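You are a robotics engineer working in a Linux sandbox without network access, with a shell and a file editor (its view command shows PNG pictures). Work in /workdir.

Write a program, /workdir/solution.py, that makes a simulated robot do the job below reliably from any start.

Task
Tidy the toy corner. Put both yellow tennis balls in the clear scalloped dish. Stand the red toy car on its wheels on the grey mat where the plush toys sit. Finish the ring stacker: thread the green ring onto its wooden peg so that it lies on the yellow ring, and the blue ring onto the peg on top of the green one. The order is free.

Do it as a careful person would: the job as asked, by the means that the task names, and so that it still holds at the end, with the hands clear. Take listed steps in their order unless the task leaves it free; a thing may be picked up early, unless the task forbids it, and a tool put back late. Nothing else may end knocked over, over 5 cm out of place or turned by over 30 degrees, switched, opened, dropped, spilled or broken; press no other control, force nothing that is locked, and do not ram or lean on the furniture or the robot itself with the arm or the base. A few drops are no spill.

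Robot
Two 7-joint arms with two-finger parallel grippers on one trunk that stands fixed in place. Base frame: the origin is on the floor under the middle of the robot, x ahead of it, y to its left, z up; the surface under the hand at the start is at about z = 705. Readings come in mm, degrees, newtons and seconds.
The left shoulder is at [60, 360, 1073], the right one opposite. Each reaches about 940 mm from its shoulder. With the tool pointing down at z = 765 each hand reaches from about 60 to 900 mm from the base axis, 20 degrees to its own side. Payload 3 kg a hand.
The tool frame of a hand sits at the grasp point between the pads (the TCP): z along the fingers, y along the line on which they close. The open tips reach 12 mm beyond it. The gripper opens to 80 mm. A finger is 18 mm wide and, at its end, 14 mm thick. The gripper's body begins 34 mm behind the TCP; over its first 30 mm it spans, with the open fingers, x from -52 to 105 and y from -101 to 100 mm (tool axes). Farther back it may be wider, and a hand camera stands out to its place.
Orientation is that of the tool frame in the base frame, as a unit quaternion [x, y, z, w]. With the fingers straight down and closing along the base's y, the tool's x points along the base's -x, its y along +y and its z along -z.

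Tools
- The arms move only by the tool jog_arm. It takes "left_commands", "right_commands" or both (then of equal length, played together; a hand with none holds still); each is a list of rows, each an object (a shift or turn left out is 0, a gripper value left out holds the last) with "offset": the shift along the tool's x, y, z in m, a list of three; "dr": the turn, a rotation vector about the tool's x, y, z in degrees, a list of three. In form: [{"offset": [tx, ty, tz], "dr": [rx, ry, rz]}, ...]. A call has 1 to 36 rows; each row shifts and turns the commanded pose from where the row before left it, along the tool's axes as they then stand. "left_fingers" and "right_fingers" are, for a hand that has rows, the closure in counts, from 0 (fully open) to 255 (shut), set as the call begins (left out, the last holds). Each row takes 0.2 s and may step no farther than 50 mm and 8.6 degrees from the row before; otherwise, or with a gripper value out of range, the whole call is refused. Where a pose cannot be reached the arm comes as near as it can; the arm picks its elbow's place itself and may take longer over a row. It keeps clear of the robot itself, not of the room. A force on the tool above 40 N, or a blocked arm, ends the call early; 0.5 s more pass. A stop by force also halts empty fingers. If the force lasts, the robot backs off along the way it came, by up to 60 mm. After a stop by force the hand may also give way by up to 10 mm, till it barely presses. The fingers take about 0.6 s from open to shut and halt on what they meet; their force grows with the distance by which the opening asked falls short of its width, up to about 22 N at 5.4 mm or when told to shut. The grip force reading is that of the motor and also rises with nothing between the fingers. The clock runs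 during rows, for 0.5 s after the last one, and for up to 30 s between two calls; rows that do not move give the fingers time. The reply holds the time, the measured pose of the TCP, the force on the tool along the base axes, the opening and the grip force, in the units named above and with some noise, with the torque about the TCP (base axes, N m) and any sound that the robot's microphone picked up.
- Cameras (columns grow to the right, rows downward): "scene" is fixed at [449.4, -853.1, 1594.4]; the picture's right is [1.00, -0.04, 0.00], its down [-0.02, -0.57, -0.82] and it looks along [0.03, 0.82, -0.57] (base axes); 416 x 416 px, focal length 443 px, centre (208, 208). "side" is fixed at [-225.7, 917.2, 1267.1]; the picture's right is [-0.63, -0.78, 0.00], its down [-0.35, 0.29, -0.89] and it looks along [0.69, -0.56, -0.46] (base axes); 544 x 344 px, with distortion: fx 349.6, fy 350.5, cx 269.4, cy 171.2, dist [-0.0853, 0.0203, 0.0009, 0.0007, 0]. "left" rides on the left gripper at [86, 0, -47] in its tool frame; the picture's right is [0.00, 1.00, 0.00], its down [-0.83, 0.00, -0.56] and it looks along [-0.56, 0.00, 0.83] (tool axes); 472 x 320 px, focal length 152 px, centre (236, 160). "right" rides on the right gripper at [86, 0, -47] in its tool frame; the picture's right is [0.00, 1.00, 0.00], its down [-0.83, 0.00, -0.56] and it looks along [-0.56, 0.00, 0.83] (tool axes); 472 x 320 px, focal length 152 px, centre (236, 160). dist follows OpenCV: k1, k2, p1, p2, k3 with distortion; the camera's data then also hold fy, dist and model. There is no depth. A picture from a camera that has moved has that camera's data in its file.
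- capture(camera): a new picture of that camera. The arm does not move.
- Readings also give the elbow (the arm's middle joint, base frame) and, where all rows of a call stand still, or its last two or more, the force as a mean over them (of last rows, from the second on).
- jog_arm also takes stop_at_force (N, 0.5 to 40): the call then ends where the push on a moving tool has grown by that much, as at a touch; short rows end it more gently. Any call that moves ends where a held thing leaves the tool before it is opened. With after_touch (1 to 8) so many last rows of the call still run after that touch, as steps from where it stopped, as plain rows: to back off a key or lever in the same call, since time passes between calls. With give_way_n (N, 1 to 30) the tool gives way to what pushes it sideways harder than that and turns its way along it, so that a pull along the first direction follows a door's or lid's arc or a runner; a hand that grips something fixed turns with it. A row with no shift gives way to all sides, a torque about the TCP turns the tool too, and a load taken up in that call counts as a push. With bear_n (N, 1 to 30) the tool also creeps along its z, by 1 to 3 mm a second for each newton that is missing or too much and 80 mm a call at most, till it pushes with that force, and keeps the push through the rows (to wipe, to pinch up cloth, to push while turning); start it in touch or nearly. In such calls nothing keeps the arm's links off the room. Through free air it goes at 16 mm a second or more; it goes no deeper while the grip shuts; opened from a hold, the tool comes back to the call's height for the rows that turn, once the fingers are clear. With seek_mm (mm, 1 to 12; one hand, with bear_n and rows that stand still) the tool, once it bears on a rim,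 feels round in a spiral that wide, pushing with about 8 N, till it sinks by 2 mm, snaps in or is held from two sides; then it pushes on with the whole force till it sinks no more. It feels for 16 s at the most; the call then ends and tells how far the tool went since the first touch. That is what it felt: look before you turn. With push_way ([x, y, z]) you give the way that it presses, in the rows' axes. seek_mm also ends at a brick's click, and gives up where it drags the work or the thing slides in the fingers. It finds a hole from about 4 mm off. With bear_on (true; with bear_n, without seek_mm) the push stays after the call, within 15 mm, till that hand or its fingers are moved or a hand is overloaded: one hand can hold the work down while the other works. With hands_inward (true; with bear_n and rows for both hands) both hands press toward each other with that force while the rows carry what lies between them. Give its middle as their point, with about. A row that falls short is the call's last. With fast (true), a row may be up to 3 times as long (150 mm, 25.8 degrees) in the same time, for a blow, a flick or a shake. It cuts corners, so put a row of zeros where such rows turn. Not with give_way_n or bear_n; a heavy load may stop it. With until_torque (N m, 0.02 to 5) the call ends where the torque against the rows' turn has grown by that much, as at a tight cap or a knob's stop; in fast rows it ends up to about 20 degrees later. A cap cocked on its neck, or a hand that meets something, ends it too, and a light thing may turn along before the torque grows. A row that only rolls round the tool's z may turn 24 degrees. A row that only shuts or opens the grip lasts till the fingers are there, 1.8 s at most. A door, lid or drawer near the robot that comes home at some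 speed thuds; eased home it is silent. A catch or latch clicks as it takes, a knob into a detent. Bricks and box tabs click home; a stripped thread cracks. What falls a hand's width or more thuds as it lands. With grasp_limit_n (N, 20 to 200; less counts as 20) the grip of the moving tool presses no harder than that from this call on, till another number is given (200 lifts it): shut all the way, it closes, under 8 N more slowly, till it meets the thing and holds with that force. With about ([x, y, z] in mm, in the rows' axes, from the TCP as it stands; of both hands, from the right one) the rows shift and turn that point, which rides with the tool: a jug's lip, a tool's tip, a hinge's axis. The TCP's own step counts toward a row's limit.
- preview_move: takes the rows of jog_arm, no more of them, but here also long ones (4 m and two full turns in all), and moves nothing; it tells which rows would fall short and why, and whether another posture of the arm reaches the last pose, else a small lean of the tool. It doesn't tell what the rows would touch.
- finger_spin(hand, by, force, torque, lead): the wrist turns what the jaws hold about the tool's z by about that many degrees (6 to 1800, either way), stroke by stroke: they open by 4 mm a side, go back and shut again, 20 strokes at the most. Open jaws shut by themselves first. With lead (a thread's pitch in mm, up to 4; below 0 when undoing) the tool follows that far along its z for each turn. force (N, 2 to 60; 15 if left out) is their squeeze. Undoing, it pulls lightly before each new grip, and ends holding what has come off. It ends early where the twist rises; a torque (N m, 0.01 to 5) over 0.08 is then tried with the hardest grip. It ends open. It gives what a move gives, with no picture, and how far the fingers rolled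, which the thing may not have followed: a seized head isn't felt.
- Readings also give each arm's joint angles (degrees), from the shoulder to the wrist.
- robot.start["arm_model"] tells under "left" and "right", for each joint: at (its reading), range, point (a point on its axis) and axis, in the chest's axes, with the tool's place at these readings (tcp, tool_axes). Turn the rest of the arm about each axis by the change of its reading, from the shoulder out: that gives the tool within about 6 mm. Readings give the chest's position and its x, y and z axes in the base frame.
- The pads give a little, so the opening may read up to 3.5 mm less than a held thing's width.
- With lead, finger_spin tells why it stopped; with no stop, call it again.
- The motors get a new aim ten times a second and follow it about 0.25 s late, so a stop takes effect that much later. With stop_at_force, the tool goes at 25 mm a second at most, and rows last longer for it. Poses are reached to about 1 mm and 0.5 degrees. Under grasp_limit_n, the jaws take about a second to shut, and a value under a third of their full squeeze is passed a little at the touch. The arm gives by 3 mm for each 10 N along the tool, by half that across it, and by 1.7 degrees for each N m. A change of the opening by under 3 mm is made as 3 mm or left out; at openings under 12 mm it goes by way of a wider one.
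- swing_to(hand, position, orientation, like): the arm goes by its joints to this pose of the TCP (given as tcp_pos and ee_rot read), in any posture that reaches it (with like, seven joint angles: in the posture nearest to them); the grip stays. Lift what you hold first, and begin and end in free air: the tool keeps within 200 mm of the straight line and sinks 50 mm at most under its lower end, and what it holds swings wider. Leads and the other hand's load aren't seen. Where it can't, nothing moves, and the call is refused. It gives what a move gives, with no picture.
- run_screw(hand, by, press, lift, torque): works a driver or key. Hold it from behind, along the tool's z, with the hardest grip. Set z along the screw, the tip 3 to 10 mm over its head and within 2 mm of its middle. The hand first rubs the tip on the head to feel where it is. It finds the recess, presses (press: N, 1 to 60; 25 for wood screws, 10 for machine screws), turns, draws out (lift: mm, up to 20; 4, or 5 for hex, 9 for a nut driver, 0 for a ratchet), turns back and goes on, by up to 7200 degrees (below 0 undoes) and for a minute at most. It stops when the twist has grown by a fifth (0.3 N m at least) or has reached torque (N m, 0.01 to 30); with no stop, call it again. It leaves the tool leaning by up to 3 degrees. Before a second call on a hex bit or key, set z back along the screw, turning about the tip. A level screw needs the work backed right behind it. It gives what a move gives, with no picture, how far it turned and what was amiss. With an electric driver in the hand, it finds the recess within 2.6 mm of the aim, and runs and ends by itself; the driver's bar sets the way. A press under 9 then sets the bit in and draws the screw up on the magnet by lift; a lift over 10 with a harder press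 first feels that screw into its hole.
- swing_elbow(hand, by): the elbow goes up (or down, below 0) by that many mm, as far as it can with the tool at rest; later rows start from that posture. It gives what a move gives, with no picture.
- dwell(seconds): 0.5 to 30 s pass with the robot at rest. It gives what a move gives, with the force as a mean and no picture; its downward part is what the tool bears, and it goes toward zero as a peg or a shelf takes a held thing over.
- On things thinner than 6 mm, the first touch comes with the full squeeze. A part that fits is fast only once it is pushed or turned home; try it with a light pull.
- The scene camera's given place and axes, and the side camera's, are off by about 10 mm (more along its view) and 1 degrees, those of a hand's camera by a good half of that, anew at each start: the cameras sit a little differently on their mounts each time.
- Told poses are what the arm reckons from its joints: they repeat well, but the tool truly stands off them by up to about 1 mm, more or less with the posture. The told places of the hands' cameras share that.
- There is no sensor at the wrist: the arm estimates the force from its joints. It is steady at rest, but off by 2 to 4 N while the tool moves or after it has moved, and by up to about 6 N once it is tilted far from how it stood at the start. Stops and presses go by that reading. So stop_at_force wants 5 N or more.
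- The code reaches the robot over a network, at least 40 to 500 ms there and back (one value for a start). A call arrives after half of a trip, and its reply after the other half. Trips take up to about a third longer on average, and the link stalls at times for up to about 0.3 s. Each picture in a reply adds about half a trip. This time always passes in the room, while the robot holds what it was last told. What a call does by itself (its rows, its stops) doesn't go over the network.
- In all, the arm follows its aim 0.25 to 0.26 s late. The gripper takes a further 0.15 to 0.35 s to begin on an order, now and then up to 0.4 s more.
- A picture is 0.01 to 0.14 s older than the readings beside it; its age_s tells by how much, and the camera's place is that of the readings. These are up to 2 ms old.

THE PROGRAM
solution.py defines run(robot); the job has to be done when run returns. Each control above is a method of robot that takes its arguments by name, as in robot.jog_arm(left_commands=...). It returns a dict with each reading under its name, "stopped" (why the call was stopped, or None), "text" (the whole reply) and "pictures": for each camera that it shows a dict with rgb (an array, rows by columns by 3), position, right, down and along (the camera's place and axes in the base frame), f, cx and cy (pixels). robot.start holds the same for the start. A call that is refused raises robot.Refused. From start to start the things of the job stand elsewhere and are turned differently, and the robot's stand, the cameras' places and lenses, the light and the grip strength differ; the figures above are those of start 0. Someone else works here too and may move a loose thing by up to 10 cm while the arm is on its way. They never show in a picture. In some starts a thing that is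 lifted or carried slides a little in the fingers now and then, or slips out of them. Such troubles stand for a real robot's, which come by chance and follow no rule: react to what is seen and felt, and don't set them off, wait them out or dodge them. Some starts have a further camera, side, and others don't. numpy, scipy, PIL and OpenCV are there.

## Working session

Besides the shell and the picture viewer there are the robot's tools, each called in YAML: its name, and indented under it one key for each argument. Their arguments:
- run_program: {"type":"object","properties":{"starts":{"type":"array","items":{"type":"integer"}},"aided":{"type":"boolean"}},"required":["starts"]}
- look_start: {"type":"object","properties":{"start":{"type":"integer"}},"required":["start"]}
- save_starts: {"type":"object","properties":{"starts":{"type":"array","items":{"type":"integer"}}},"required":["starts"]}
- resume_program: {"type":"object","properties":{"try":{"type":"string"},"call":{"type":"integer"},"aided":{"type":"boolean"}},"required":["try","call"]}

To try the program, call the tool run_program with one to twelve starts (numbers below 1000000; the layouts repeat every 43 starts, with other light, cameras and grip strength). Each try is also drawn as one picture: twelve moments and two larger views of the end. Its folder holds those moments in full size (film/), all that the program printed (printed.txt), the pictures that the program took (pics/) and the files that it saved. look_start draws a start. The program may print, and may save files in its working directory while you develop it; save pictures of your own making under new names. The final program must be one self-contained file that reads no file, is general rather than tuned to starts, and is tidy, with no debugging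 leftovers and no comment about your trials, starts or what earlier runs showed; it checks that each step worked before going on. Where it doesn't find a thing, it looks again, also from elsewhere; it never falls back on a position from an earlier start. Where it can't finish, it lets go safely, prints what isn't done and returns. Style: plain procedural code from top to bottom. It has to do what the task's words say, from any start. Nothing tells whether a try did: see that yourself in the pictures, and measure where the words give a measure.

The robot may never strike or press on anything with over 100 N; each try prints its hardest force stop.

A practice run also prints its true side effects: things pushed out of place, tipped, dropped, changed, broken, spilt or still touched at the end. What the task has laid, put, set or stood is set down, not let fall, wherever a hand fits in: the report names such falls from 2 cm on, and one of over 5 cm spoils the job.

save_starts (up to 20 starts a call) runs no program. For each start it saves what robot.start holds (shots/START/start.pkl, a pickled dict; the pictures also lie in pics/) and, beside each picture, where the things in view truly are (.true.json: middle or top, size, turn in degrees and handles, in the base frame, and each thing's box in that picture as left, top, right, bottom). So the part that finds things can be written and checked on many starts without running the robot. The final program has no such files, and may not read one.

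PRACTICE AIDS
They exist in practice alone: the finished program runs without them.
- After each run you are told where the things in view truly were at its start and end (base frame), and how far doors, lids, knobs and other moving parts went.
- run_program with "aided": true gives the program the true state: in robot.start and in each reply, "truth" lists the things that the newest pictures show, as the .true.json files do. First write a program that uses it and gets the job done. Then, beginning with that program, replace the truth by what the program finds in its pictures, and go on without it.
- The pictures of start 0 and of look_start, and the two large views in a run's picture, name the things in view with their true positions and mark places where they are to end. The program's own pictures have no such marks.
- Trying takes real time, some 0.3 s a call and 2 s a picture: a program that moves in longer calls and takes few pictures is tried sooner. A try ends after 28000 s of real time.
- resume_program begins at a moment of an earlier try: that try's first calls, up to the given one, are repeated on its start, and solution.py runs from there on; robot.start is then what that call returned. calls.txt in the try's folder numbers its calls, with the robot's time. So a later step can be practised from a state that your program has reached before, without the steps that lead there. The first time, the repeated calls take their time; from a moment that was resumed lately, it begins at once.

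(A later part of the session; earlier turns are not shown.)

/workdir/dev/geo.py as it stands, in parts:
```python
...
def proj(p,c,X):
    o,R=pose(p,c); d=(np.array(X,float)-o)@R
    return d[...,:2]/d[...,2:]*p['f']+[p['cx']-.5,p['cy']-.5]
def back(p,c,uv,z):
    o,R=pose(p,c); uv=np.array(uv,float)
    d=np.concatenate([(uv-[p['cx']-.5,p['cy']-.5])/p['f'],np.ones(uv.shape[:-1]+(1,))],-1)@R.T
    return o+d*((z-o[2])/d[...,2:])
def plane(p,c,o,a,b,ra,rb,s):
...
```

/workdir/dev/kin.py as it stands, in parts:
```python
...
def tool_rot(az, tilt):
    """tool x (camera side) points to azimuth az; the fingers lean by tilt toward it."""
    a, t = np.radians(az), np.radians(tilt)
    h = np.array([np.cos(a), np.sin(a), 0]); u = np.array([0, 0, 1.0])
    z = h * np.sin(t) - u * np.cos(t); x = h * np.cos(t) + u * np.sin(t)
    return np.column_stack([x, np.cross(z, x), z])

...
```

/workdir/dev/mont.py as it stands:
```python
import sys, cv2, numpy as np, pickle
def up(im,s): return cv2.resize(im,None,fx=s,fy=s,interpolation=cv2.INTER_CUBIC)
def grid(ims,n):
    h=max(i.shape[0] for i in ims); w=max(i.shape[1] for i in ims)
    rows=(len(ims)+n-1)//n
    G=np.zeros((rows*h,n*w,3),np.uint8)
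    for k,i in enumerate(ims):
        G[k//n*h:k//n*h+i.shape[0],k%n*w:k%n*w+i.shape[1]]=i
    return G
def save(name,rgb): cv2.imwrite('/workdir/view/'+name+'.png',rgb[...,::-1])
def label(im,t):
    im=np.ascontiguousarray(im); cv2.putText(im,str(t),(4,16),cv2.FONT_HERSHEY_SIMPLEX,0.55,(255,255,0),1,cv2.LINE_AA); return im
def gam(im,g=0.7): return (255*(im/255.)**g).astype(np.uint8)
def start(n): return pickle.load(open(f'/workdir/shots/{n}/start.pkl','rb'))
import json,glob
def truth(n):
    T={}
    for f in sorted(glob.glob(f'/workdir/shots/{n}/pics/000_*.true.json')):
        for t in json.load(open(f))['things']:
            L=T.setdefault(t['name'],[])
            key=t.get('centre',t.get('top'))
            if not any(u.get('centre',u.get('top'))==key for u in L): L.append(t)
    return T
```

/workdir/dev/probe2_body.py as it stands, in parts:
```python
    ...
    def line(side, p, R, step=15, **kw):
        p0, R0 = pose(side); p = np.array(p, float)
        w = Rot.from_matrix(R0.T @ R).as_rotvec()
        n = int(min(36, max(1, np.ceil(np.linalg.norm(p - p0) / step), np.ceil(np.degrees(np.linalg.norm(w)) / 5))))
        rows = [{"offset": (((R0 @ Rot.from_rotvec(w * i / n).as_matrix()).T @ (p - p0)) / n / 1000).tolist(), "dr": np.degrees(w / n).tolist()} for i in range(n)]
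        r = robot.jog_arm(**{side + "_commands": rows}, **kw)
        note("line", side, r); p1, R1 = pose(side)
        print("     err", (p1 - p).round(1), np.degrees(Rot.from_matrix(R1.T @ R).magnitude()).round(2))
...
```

View /workdir/view/a.png

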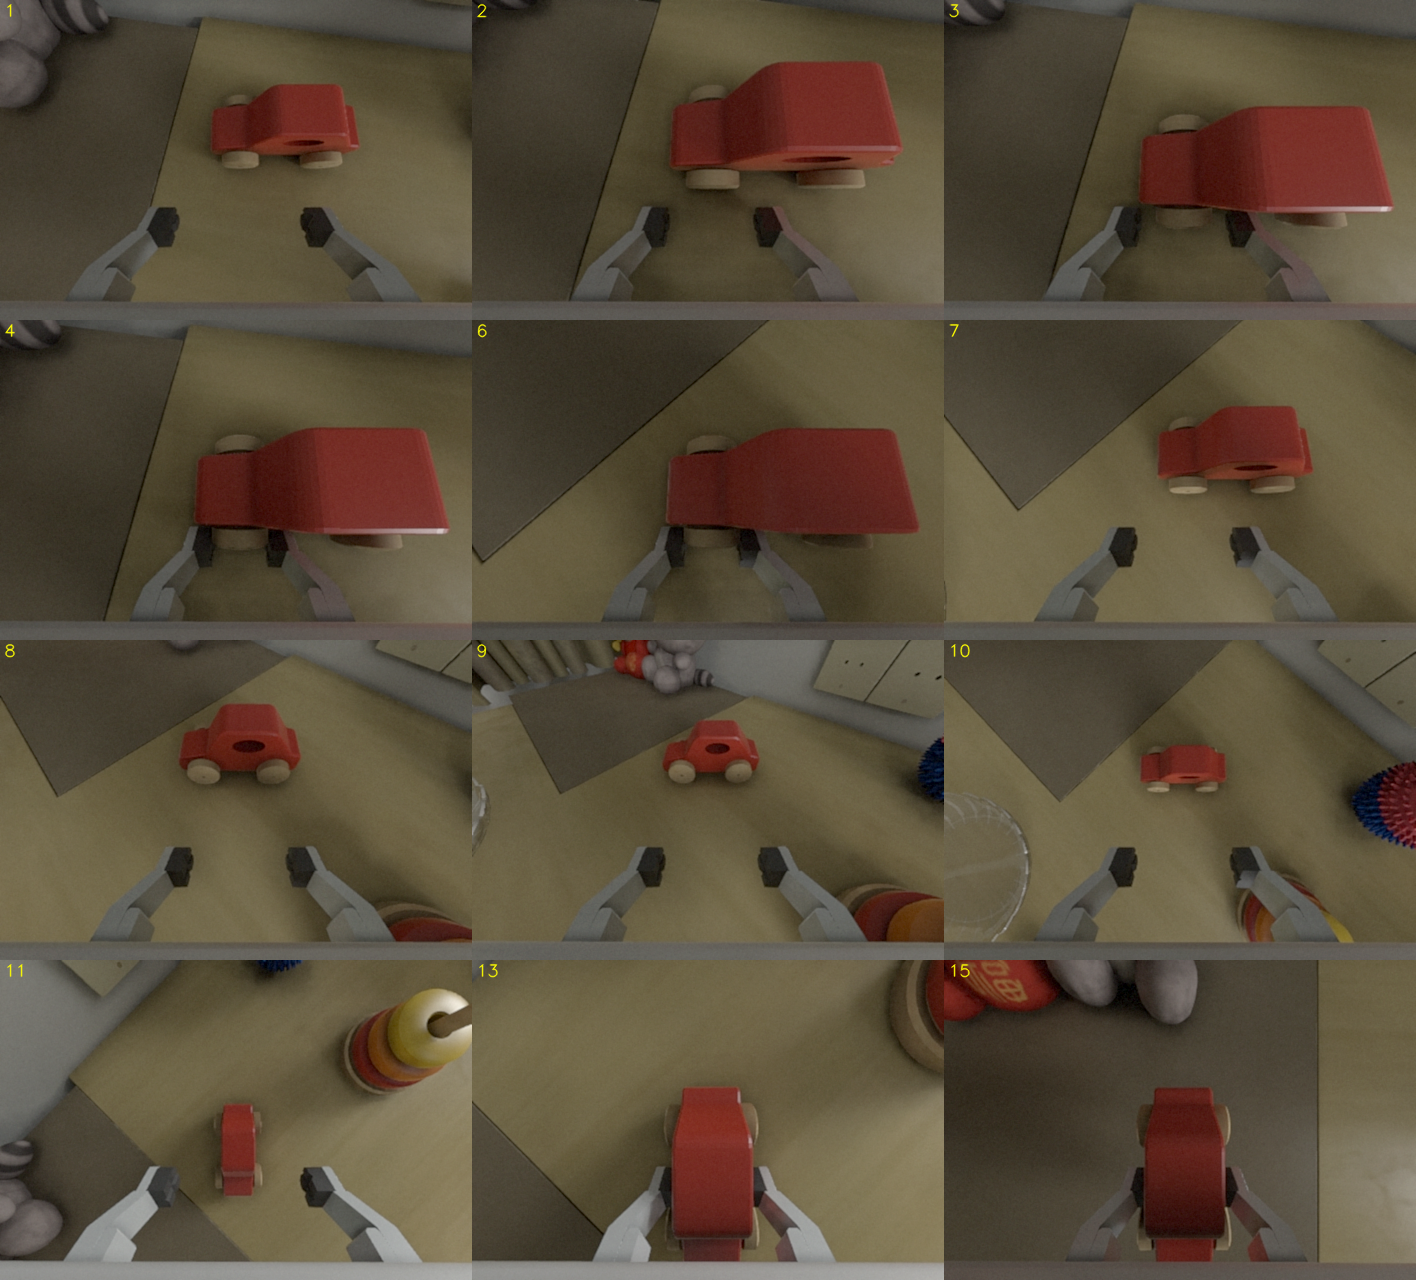

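```bash
cd /workdir/dev; cat > geo2.py <<'E'
from geo import proj,back,pose,plane,least_squares
from mont import *
S8=pickle.load(open('../runs/003_start8/shots.pkl','rb'))
P0=np.array([(-62,12),(-62,34),(-48,38),(-32,62),(16,62),(32,40),(62,34),(62,12),(0,9)],float)
def model(P,c,yaw,w=19):
    y=np.radians(yaw); u=np.array([np.cos(y),np.sin(y),0]); v=np.array([-np.sin(y),np.cos(y),0])
    return np.array([[c[0],c[1],705]+a*u+s*w*v+[0,0,b] for s in(-1,1) for a,b in P])
def redpts(p,hull):
    im=p['rgb'].astype(np.float32)+4; s=np.log(im[...,0]/im[...,1])
    m=(cv2.resize(s,None,fx=4,fy=4,interpolation=cv2.INTER_LINEAR)>0.62).astype(np.uint8)
    cs,_=cv2.findContours(m,cv2.RETR_EXTERNAL,cv2.CHAIN_APPROX_NONE)
    c=min([c for c in cs if len(c)>200],key=lambda c:np.linalg.norm(c[:,0].mean(0)/4-hull.mean(0)))
    return (cv2.convexHull(c)[:,0]+.5)/4-.5
views=[(i,(951,227),100) for i in (0,1,2)]+[(i,(835,229),135) for i in (7,8,9,10,11,12)]
ang=np.radians(np.arange(0,360,6)); N=np.column_stack([np.cos(ang),np.sin(ang)])
obs=[(redpts(S8[i][1],proj(S8[i][1],np.zeros(6),model(P0,c,y)))@N.T).max(0) for i,c,y in views]
def res(v):
    P=P0+v[7:].reshape(-1,2)
    return np.concatenate([(proj(S8[i][1],v[:6],model(P,c,y,19+v[6]))@N.T).max(0)-o for (i,c,y),o in zip(views,obs)]+[v[7:]*.1])
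r=least_squares(res,np.zeros(7+P0.size),loss='soft_l1',f_scale=.5)
print(r.x[:7].round(2),(P0+r.x[7:].reshape(-1,2)).round(1).tolist(),np.abs(r.fun).mean())
y=np.radians(135); u=np.array([np.cos(y),np.sin(y),0]); v=np.array([-np.sin(y),np.cos(y),0])
ims=[plane(S8[i][1],r.x[:6],np.array([835,229,705])+v*19,u,[0,0,1],(-75,75),(-10,75),4) for i in (8,9)]
# room, seen from above on the table plane, in coordinates relative to the mat's corner
for n,c in ((14,'scene'),(18,'scene')):
    s=start(n); m=np.array(truth(n)['grey top'][0]['top'])-[865-662,659-435,0]
    im=plane(s['pictures'][c],np.zeros(6),m,[0,-1,0],[1,0,0],(-550,50*1+0),(-500,500),0.6) if 0 else None
    A,B=np.meshgrid(np.arange(550,-450,-1/.6),np.arange(500,-550,-1/.6))
    uv=proj(s['pictures'][c],np.zeros(6),m+np.stack([B,A,0*A],-1)).astype(np.float32)
    im=gam(cv2.remap(s['pictures'][c]['rgb'],uv[...,0],uv[...,1],cv2.INTER_CUBIC),.6).copy()
    for k in range(-500,600,100):
        cv2.line(im,(int((550-k)*.6),0),(int((550-k)*.6),999),(0,255,255) if k==0 else (255,255,255),1); cv2.line(im,(0,int((500-k)*.6)),(999,int((500-k)*.6)),(0,255,255) if k==0 else (255,255,255),1)
    ims.append(im)
G=np.zeros((980,1210,3),np.uint8); G[:340,:600]=ims[0]; G[:340,605:1205]=ims[1]; G[345:345+630,:600]=ims[2][:630,:600]; G[345:345+630,605:1205]=ims[3][:630,:600]
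save('a',G)
E
python3 geo2.py
```

```text
[-3.28  1.83  2.81 -0.84 -0.05 -0.03 -0.64] [[-59.6, 9.4], [-60.5, 28.1], [-48.0, 38.0], [-31.9, 55.7], [12.0, 57.0], [32.0, 40.0], [62.8, 15.2], [61.0, 8.4], [0.1, 3.3]] 1.1918047131131244
```

View /workdir/view/a.png

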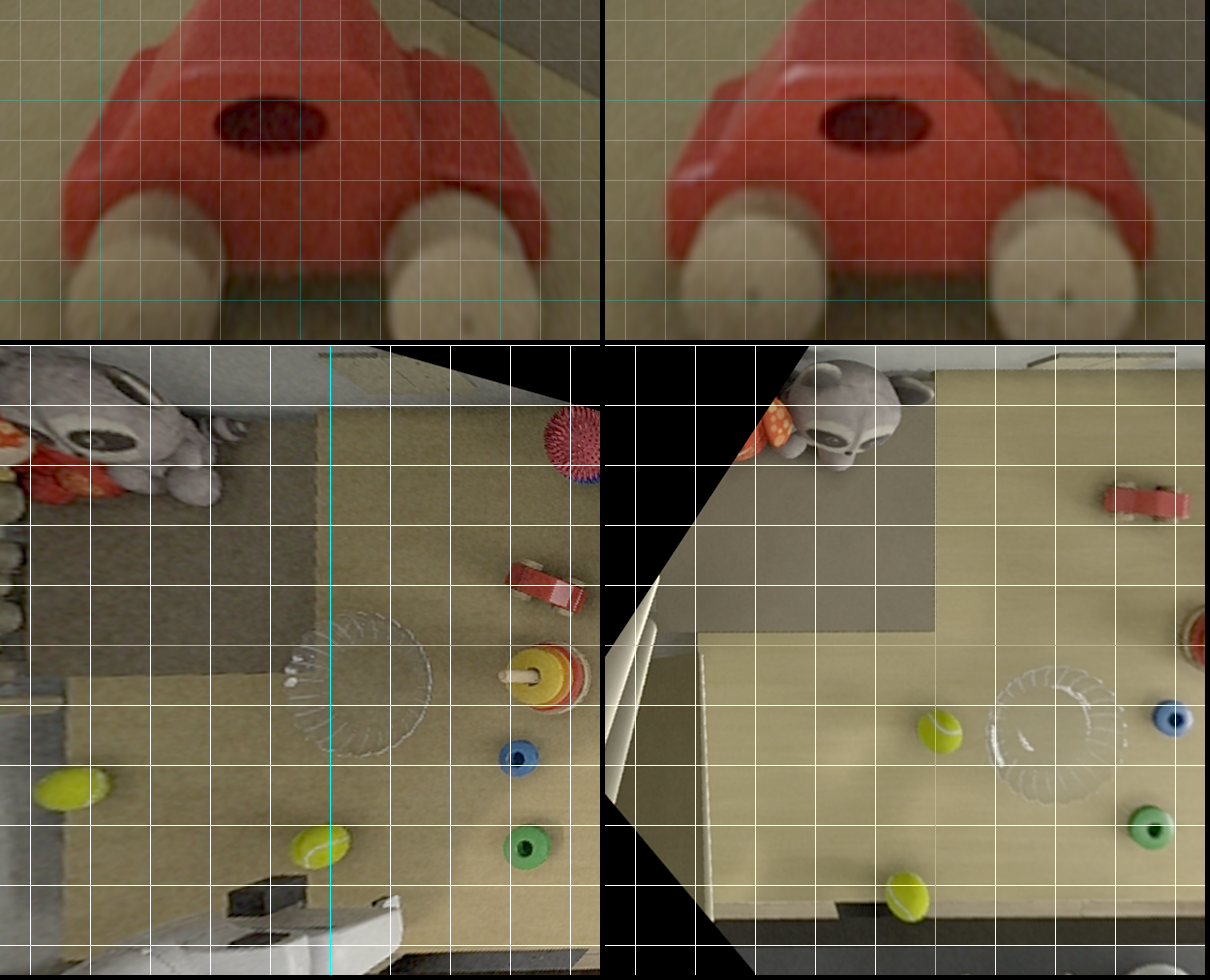

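```bash
cd /workdir
grep -c "held thing" runs/004_start0/printed.txt; cd dev; cat > col.py <<'E'
from mont import *
from geo import proj,back
import warnings
rows={}
for n in range(20):
    s=start(n); T=truth(n)
    for c,p in s['pictures'].items():
        im=p['rgb'].astype(np.float32); L=np.log(im+4); u=L[...,0]-L[...,1]; v=L[...,2]-L[...,1]
        hsv=cv2.cvtColor(p['rgb'],cv2.COLOR_RGB2HSV)
        H,W=u.shape; uv=np.stack(np.meshgrid(np.arange(W),np.arange(H)),-1); X=back(p,np.zeros(6),uv,705)
        m=(X[...,0]>330)&(X[...,0]<1000)&(abs(X[...,1])<600)&(v<-.22)&(v>-.9)&(u>-.05)&(u<.3)
        u0,v0,l0=np.median(u[m]),np.median(v[m]),np.median(im[m][:,1])
        rows.setdefault('table '+('hand' if c in('left','right') else 'fix'),[]).append((u0,v0,l0))
        for t in json.load(open(f'/workdir/shots/{n}/pics/000_{c}.true.json'))['things']:
            if 'box' not in t or 'wheel' in t['name'] or 'dish' in t['name'] or t['name']=='ring stacker': continue
            a,b,cc,d=t['box']
            if cc-a<8 or d-b<8: continue
            du,dv=(u-u0)[b:d,a:cc].ravel(),(v-v0)[b:d,a:cc].ravel(); r=np.hypot(du,dv); k=r>np.percentile(r,60)
            rows.setdefault(t['name'],[]).append((np.median(du[k]),np.median(dv[k]),np.median(im[b:d,a:cc,1].ravel()[k])/l0))
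        m0=np.array(T['grey top'][0]['top'])
        mm=(abs(X[...,0]-m0[0]+70)<60)&(abs(X[...,1]-m0[1]+30)<100)
        if mm.sum()>50: rows.setdefault('mat',[]).append((np.median(u[mm])-u0,np.median(v[mm])-v0,np.median(im[mm][:,1])/l0))
for k,v in rows.items():
    v=np.array(v); print('%-24s'%k,len(v),*[np.percentile(v[:,i],[2,15,50,85,98]).round(2) for i in range(3)])
from geo import S,cL
p=start(0)['pictures']['left']
print('board foot',back(p,cL,[340,184],705).round(),'table corner',back(p,cL,[335,193],705).round(),'edge',back(p,cL,[424,1],705).round())
E
python3 col.py; python3 -c "
from mont import *
save('a',grid([label(up(gam(start(n)['pictures'][c]['rgb'],.55),1.4),n) for n,c in ((14,'left'),(15,'left'),(16,'side'),(18,'side'))],2))"
```

```text
0Traceback (most recent call last):
  File "/workdir/dev/col.py", line 18, in <module>
    du,dv=(u-u0)[b:d,a:cc].ravel(),(v-v0)[b:d,a:cc].ravel(); r=np.hypot(du,dv); k=r>np.percentile(r,60)
                                                                                    ~~~~~~~~~~~~~^^^^^^
    return _quantile_unchecked(
        a, q, axis, out, overwrite_input, method, keepdims, weights)
    return _ureduce(a,
                    func=_quantile_ureduce_func,
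    ...<5 lines>...
                    overwrite_input=overwrite_input,
                    method=method)
    r = func(a, **kwargs)
    result = _quantile(arr,
                       quantiles=q,
    ...<2 lines>...
                       out=out,
                       weights=wgt)
    slices_having_nans = np.isnan(arr[-1, ...])
                                  ~~~^^^^^^^^^
IndexError: index -1 is out of bounds for axis 0 with size 0
```

View /workdir/view/a.png

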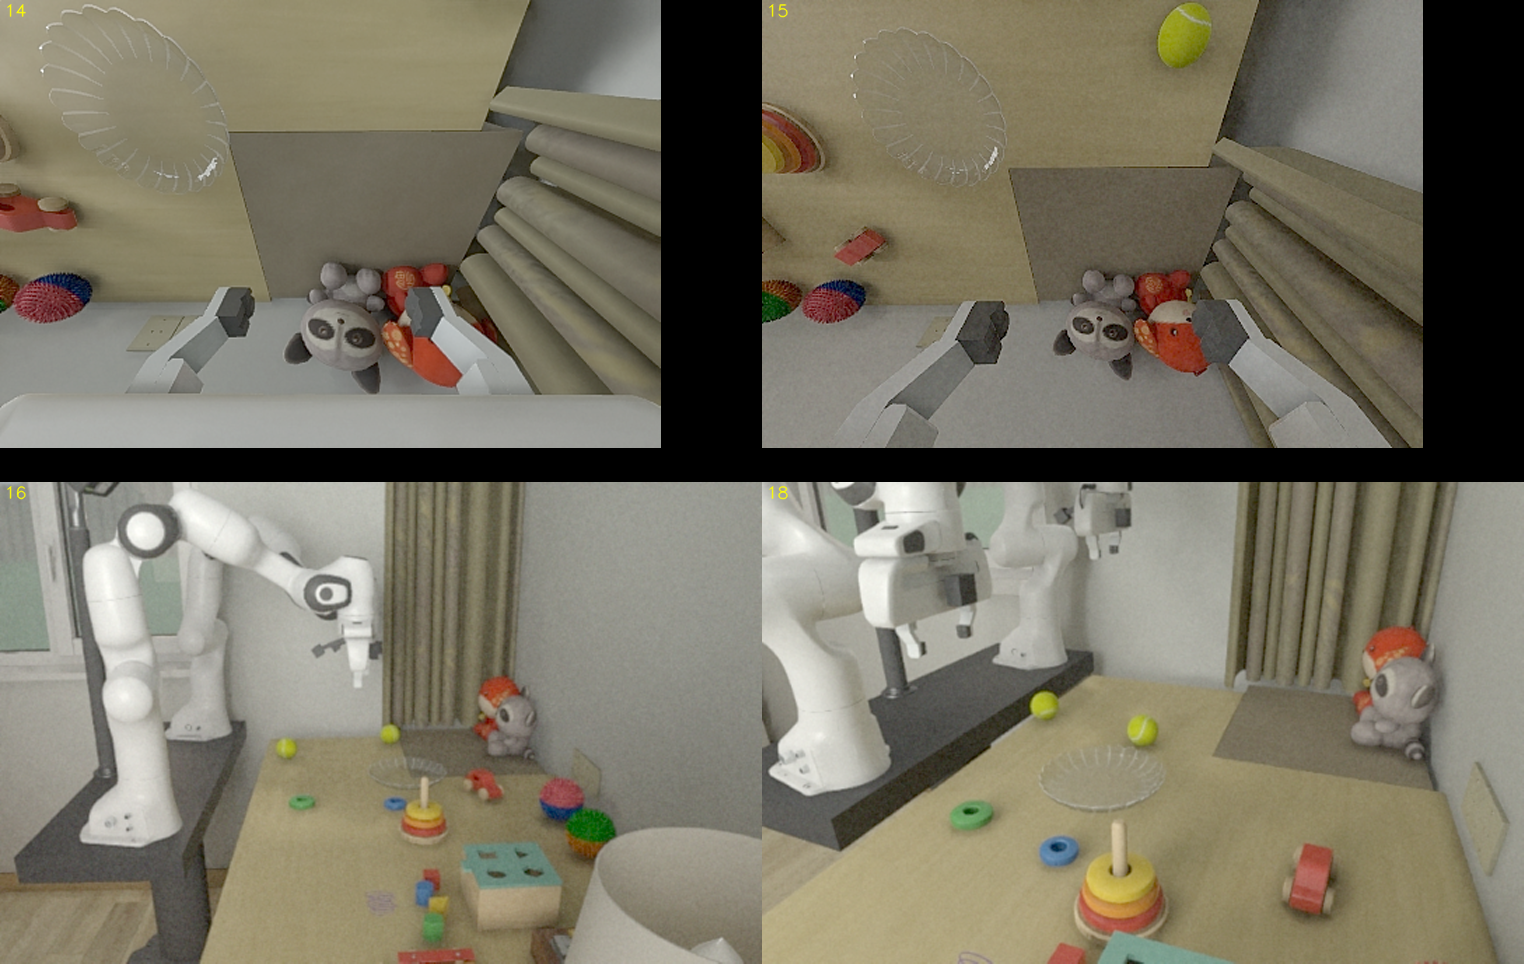

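```bash
cd /workdir/dev; sed -i 's/if cc-a<8 or d-b<8: continue/a,b=max(a,0),max(b,0)\n            if min(cc,W)-a<8 or min(d,H)-b<8: continue/' col.py; cat >> col.py <<'E'
from scipy.spatial.transform import Rotation as Rot
for n in range(0,20):
    s=start(n); o=[]
    for h in ('left','right'):
        p=s['pictures'][h]; R=Rot.from_quat(s[h+'_ee_rot']).as_matrix()
        o+=[(R.T@(p['position']-s[h+'_tcp_pos'])).round(),(R.T@p['along']).round(2)]
    print(n,*o)
for n,pts in ((14,[(492,106),(482,130),(522,129),(230,131),(530,0),(272,300),(530,150),(500,190),(465,262)]),(15,[(1216-762,145),(1209-762,167),(1241-762,169),(1010-762,168),(1258-762,0),(1040-762,303)])):
    m=np.array(truth(n)['grey top'][0]['top'])-[203,224,0]
    print(n,(back(start(n)['pictures']['left'],np.zeros(6),np.array(pts)/1.4,705)-m)[:,:2].round().tolist())
m=np.array(truth(16)['grey top'][0]['top'])-[203,224,0]; print('skirting',(back(start(16)['pictures']['side'],np.zeros(6),[[60/1.4,(895-482)/1.4],[140/1.4,(892-482)/1.4]],0)-m).round())
m=np.array(truth(8)['grey top'][0]['top'])-[203,224,0]; print('skirting',(back(start(8)['pictures']['side'],np.zeros(6),[[20,946-688],[55,946-688]],0)-m).round())
m=np.array(truth(0)['grey top'][0]['top'])-[203,224,0]; print('skirting',(back(start(0)['pictures']['scene'],np.zeros(6),[[107,259]],0)-m).round())
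E
python3 col.py
```

```text
table fix                40 [0.08 0.11 0.13 0.15 0.18] [-0.54 -0.5  -0.47 -0.43 -0.39] [ 53.68  65.85  75.    89.15 106.64]
tennis ball              125 [-0.22 -0.21 -0.2  -0.19 -0.17] [-2.16 -2.06 -1.85 -1.59 -1.47] [1.05 1.16 1.39 1.59 1.86]
toy car                  79 [0.7  0.93 1.07 1.15 1.2 ] [-0.05  0.02  0.12  0.17  0.2 ] [0.15 0.2  0.26 0.34 0.37]
green stacking ring      67 [-0.88 -0.84 -0.8  -0.74 -0.68] [-0.63 -0.42 -0.38 -0.33 -0.3 ] [0.63 0.88 1.02 1.23 1.4 ]
blue stacking ring       77 [-0.8  -0.77 -0.7  -0.64 -0.56] [0.81 0.85 0.89 0.93 0.97] [0.44 0.52 0.64 0.74 0.91]
yellow stacking ring     71 [0.07 0.08 0.09 0.14 0.18] [-1.2  -1.02 -0.94 -0.85 -0.74] [0.66 0.83 1.04 1.29 1.4 ]
orange stacking ring     71 [0.08 0.12 0.44 0.53 0.6 ] [-1.16 -1.05 -0.95 -0.85 -0.77] [0.37 0.46 0.75 0.95 1.17]
red stacking ring        67 [0.09 0.24 0.61 1.03 1.09] [-0.97 -0.91 -0.8  -0.29 -0.04] [0.21 0.3  0.42 0.75 1.11]
red cube block           43 [0.31 0.97 1.07 1.14 1.23] [-0.34 -0.16  0.15  0.23  0.41] [0.18 0.21 0.35 0.45 0.62]
shape sorter lid         20 [-0.64 -0.6  -0.54 -0.5  -0.47] [0.28 0.28 0.29 0.31 0.32] [0.93 0.98 1.1  1.18 1.23]
blue cylinder block      30 [-0.82 -0.76 -0.66 -0.53 -0.39] [0.73 0.79 0.86 0.9  0.93] [0.46 0.63 0.82 0.93 1.02]
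shape sorter box         12 [-0.64 -0.59 -0.55 -0.23  0.09] [-0.09  0.13  0.3   0.3   0.32] [0.64 0.83 1.   1.14 1.19]
yellow triangle block    10 [-0.37  0.08  0.11  0.14  0.15] [-1.17 -1.14 -0.9  -0.6   0.56] [0.54 0.6  0.74 1.07 1.33]
mat                      80 [-0.04 -0.02 -0.01  0.    0.01] [0.11 0.13 0.14 0.16 0.17] [0.44 0.49 0.56 0.6  0.69]
table hand               40 [0.04 0.09 0.12 0.16 0.21] [-0.54 -0.5  -0.46 -0.42 -0.35] [62.56 71.   79.5  88.3  96.  ]
grey plush raccoon       4 [-0.15 -0.13 -0.05  0.    0.  ] [0.32 0.34 0.39 0.42 0.43] [0.61 0.64 0.87 1.48 1.78]
red plush dog            4 [1.19 1.19 1.28 1.36 1.36] [-0.13 -0.12 -0.11 -0.08 -0.08] [0.17 0.19 0.21 0.25 0.27]
left birch drawer        1 [-0.05 -0.05 -0.05 -0.05 -0.05] [0.25 0.25 0.25 0.25 0.25] [0.75 0.75 0.75 0.75 0.75]
board foot [619. 842. 705.] table corner [657. 841. 705.] edge [236. 829. 705.]
0 [ 85.  -1. -47.] [-0.56  0.    0.83] [ 86.  -1. -48.] [-0.56  0.    0.83]
1 [ 86.  -1. -47.] [-0.56  0.    0.83] [ 86.  -1. -48.] [-0.56  0.    0.83]
2 [ 86.   1. -47.] [-0.56  0.    0.83] [ 86.   0. -48.] [-0.56  0.    0.83]
3 [ 85.  -1. -47.] [-0.56 -0.    0.83] [ 86.  -1. -47.] [-0.56 -0.    0.83]
4 [ 87.   0. -47.] [-0.56  0.    0.83] [ 86.   1. -47.] [-0.56  0.    0.83]
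5 [ 86.   1. -47.] [-0.56  0.    0.83] [ 85.   1. -47.] [-0.56  0.    0.83]
6 [ 86.  -1. -46.] [-0.56  0.    0.83] [ 87.  -1. -47.] [-0.56  0.    0.83]
7 [ 87.   0. -47.] [-0.56 -0.    0.83] [ 86.   1. -47.] [-0.56 -0.    0.83]
8 [ 87.  -0. -47.] [-0.56 -0.    0.83] [ 86.   0. -47.] [-0.56 -0.    0.83]
9 [ 86.  -1. -47.] [-0.56  0.    0.83] [ 86.   0. -47.] [-0.56  0.    0.83]
10 [ 86.   1. -47.] [-0.56 -0.    0.83] [ 85.   0. -47.] [-0.56 -0.    0.83]
11 [ 86.  -1. -47.] [-0.56  0.    0.83] [ 86.  -1. -47.] [-0.56  0.    0.83]
12 [ 86.  -1. -47.] [-0.56  0.    0.83] [ 86.  -1. -47.] [-0.56  0.    0.83]
13 [ 87.  -0. -47.] [-0.56 -0.    0.83] [ 86.  -0. -47.] [-0.56 -0.    0.83]
14 [ 86.   1. -47.] [-0.56 -0.    0.83] [ 86.   0. -47.] [-0.56 -0.    0.83]
15 [ 86.  -1. -47.] [-0.56 -0.    0.83] [ 86.  -1. -48.] [-0.56  0.    0.83]
16 [ 80.   0. -41.] [-0.56  0.    0.83] [ 85.  -0. -47.] [-0.56  0.    0.83]
17 [ 86.  -1. -47.] [-0.56 -0.    0.83] [ 87.  -0. -47.] [-0.56 -0.    0.83]
18 [ 86.  -0. -47.] [-0.56  0.    0.83] [ 86.  -1. -47.] [-0.56  0.    0.83]
19 [ 87.  -0. -47.] [-0.56 -0.    0.83] [ 86.   0. -48.] [-0.56 -0.    0.83]
14 [[-33.0, 395.0], [-1.0, 394.0], [-2.0, 453.0], [0.0, 16.0], [-138.0, 393.0], [406.0, 17.0], [28.0, 481.0], [97.0, 465.0], [271.0, 465.0]]
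15 [[-43.0, 404.0], [-1.0, 404.0], [4.0, 470.0], [-0.0, 6.0], [-236.0, 399.0], [437.0, 5.0]]
skirting [[-1362.   560.  -705.]
 [-1047.   563.  -705.]]
skirting [[-1705.   502.  -705.]
 [-1486.   511.  -705.]]
skirting [[-687.  561. -705.]]
```

```bash
cd /workdir/dev; python3 -c "
from mont import *
from scipy.spatial.transform import Rotation as Rot
for f in ('003_start8','004_start0'):
  for cam,p,r,T in pickle.load(open('../runs/%s/shots.pkl'%f,'rb'))[::2]:
    if cam!='left': continue
    R=Rot.from_quat(r['left_ee_rot']).as_matrix(); print((R.T@(p['position']-r['left_tcp_pos'])).round(1),(R.T@p['along']).round(3),(R.T@p['right']).round(3))
"
```

```text
[ 84.6   0.3 -48.5] [-0.562 -0.001  0.827] [0.    1.    0.001]
[ 84.6   0.4 -48.4] [-0.562  0.001  0.827] [-0.002  1.    -0.002]
[ 84.8   0.1 -47.9] [-0.562  0.001  0.827] [ 0.001  1.    -0.   ]
[ 85.   -0.3 -48. ] [-0.562 -0.     0.827] [-0.001  1.    -0.001]
[ 85.   -0.9 -48.4] [-0.563  0.002  0.826] [ 0.     1.    -0.002]
[ 85.5  -1.5 -48. ] [-0.562  0.001  0.827] [-0.     1.    -0.002]
[ 84.7   1.5 -47.5] [-0.562 -0.001  0.827] [-0.     1.     0.001]
[ 85.3   0.6 -48. ] [-0.562  0.002  0.827] [ 0.001  1.    -0.001]
[ 84.7   0.8 -48. ] [-0.561 -0.     0.828] [-0.  1.  0.]
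[ 85.2  -0.7 -48. ] [-0.562  0.001  0.827] [0.002 1.    0.001]
[ 86.7  -0.  -46.5] [-0.562 -0.     0.827] [-0.  1.  0.]
[ 86.1  -0.4 -46.3] [-0.563  0.     0.826] [ 0.  1. -0.]
[ 86.2  -0.4 -46.5] [-0.562 -0.001  0.827] [0.001 1.    0.002]
[ 85.5  -1.  -47.4] [-0.562  0.002  0.827] [ 0.002  1.    -0.001]
[ 86.5  -0.4 -46.3] [-0.563  0.001  0.826] [ 0.001  1.    -0.001]
[ 86.5  -0.2 -46.6] [-0.562  0.     0.827] [0. 1. 0.]
[ 86.2  -0.6 -46.7] [-0.563  0.     0.826] [0.002 1.    0.001]
```

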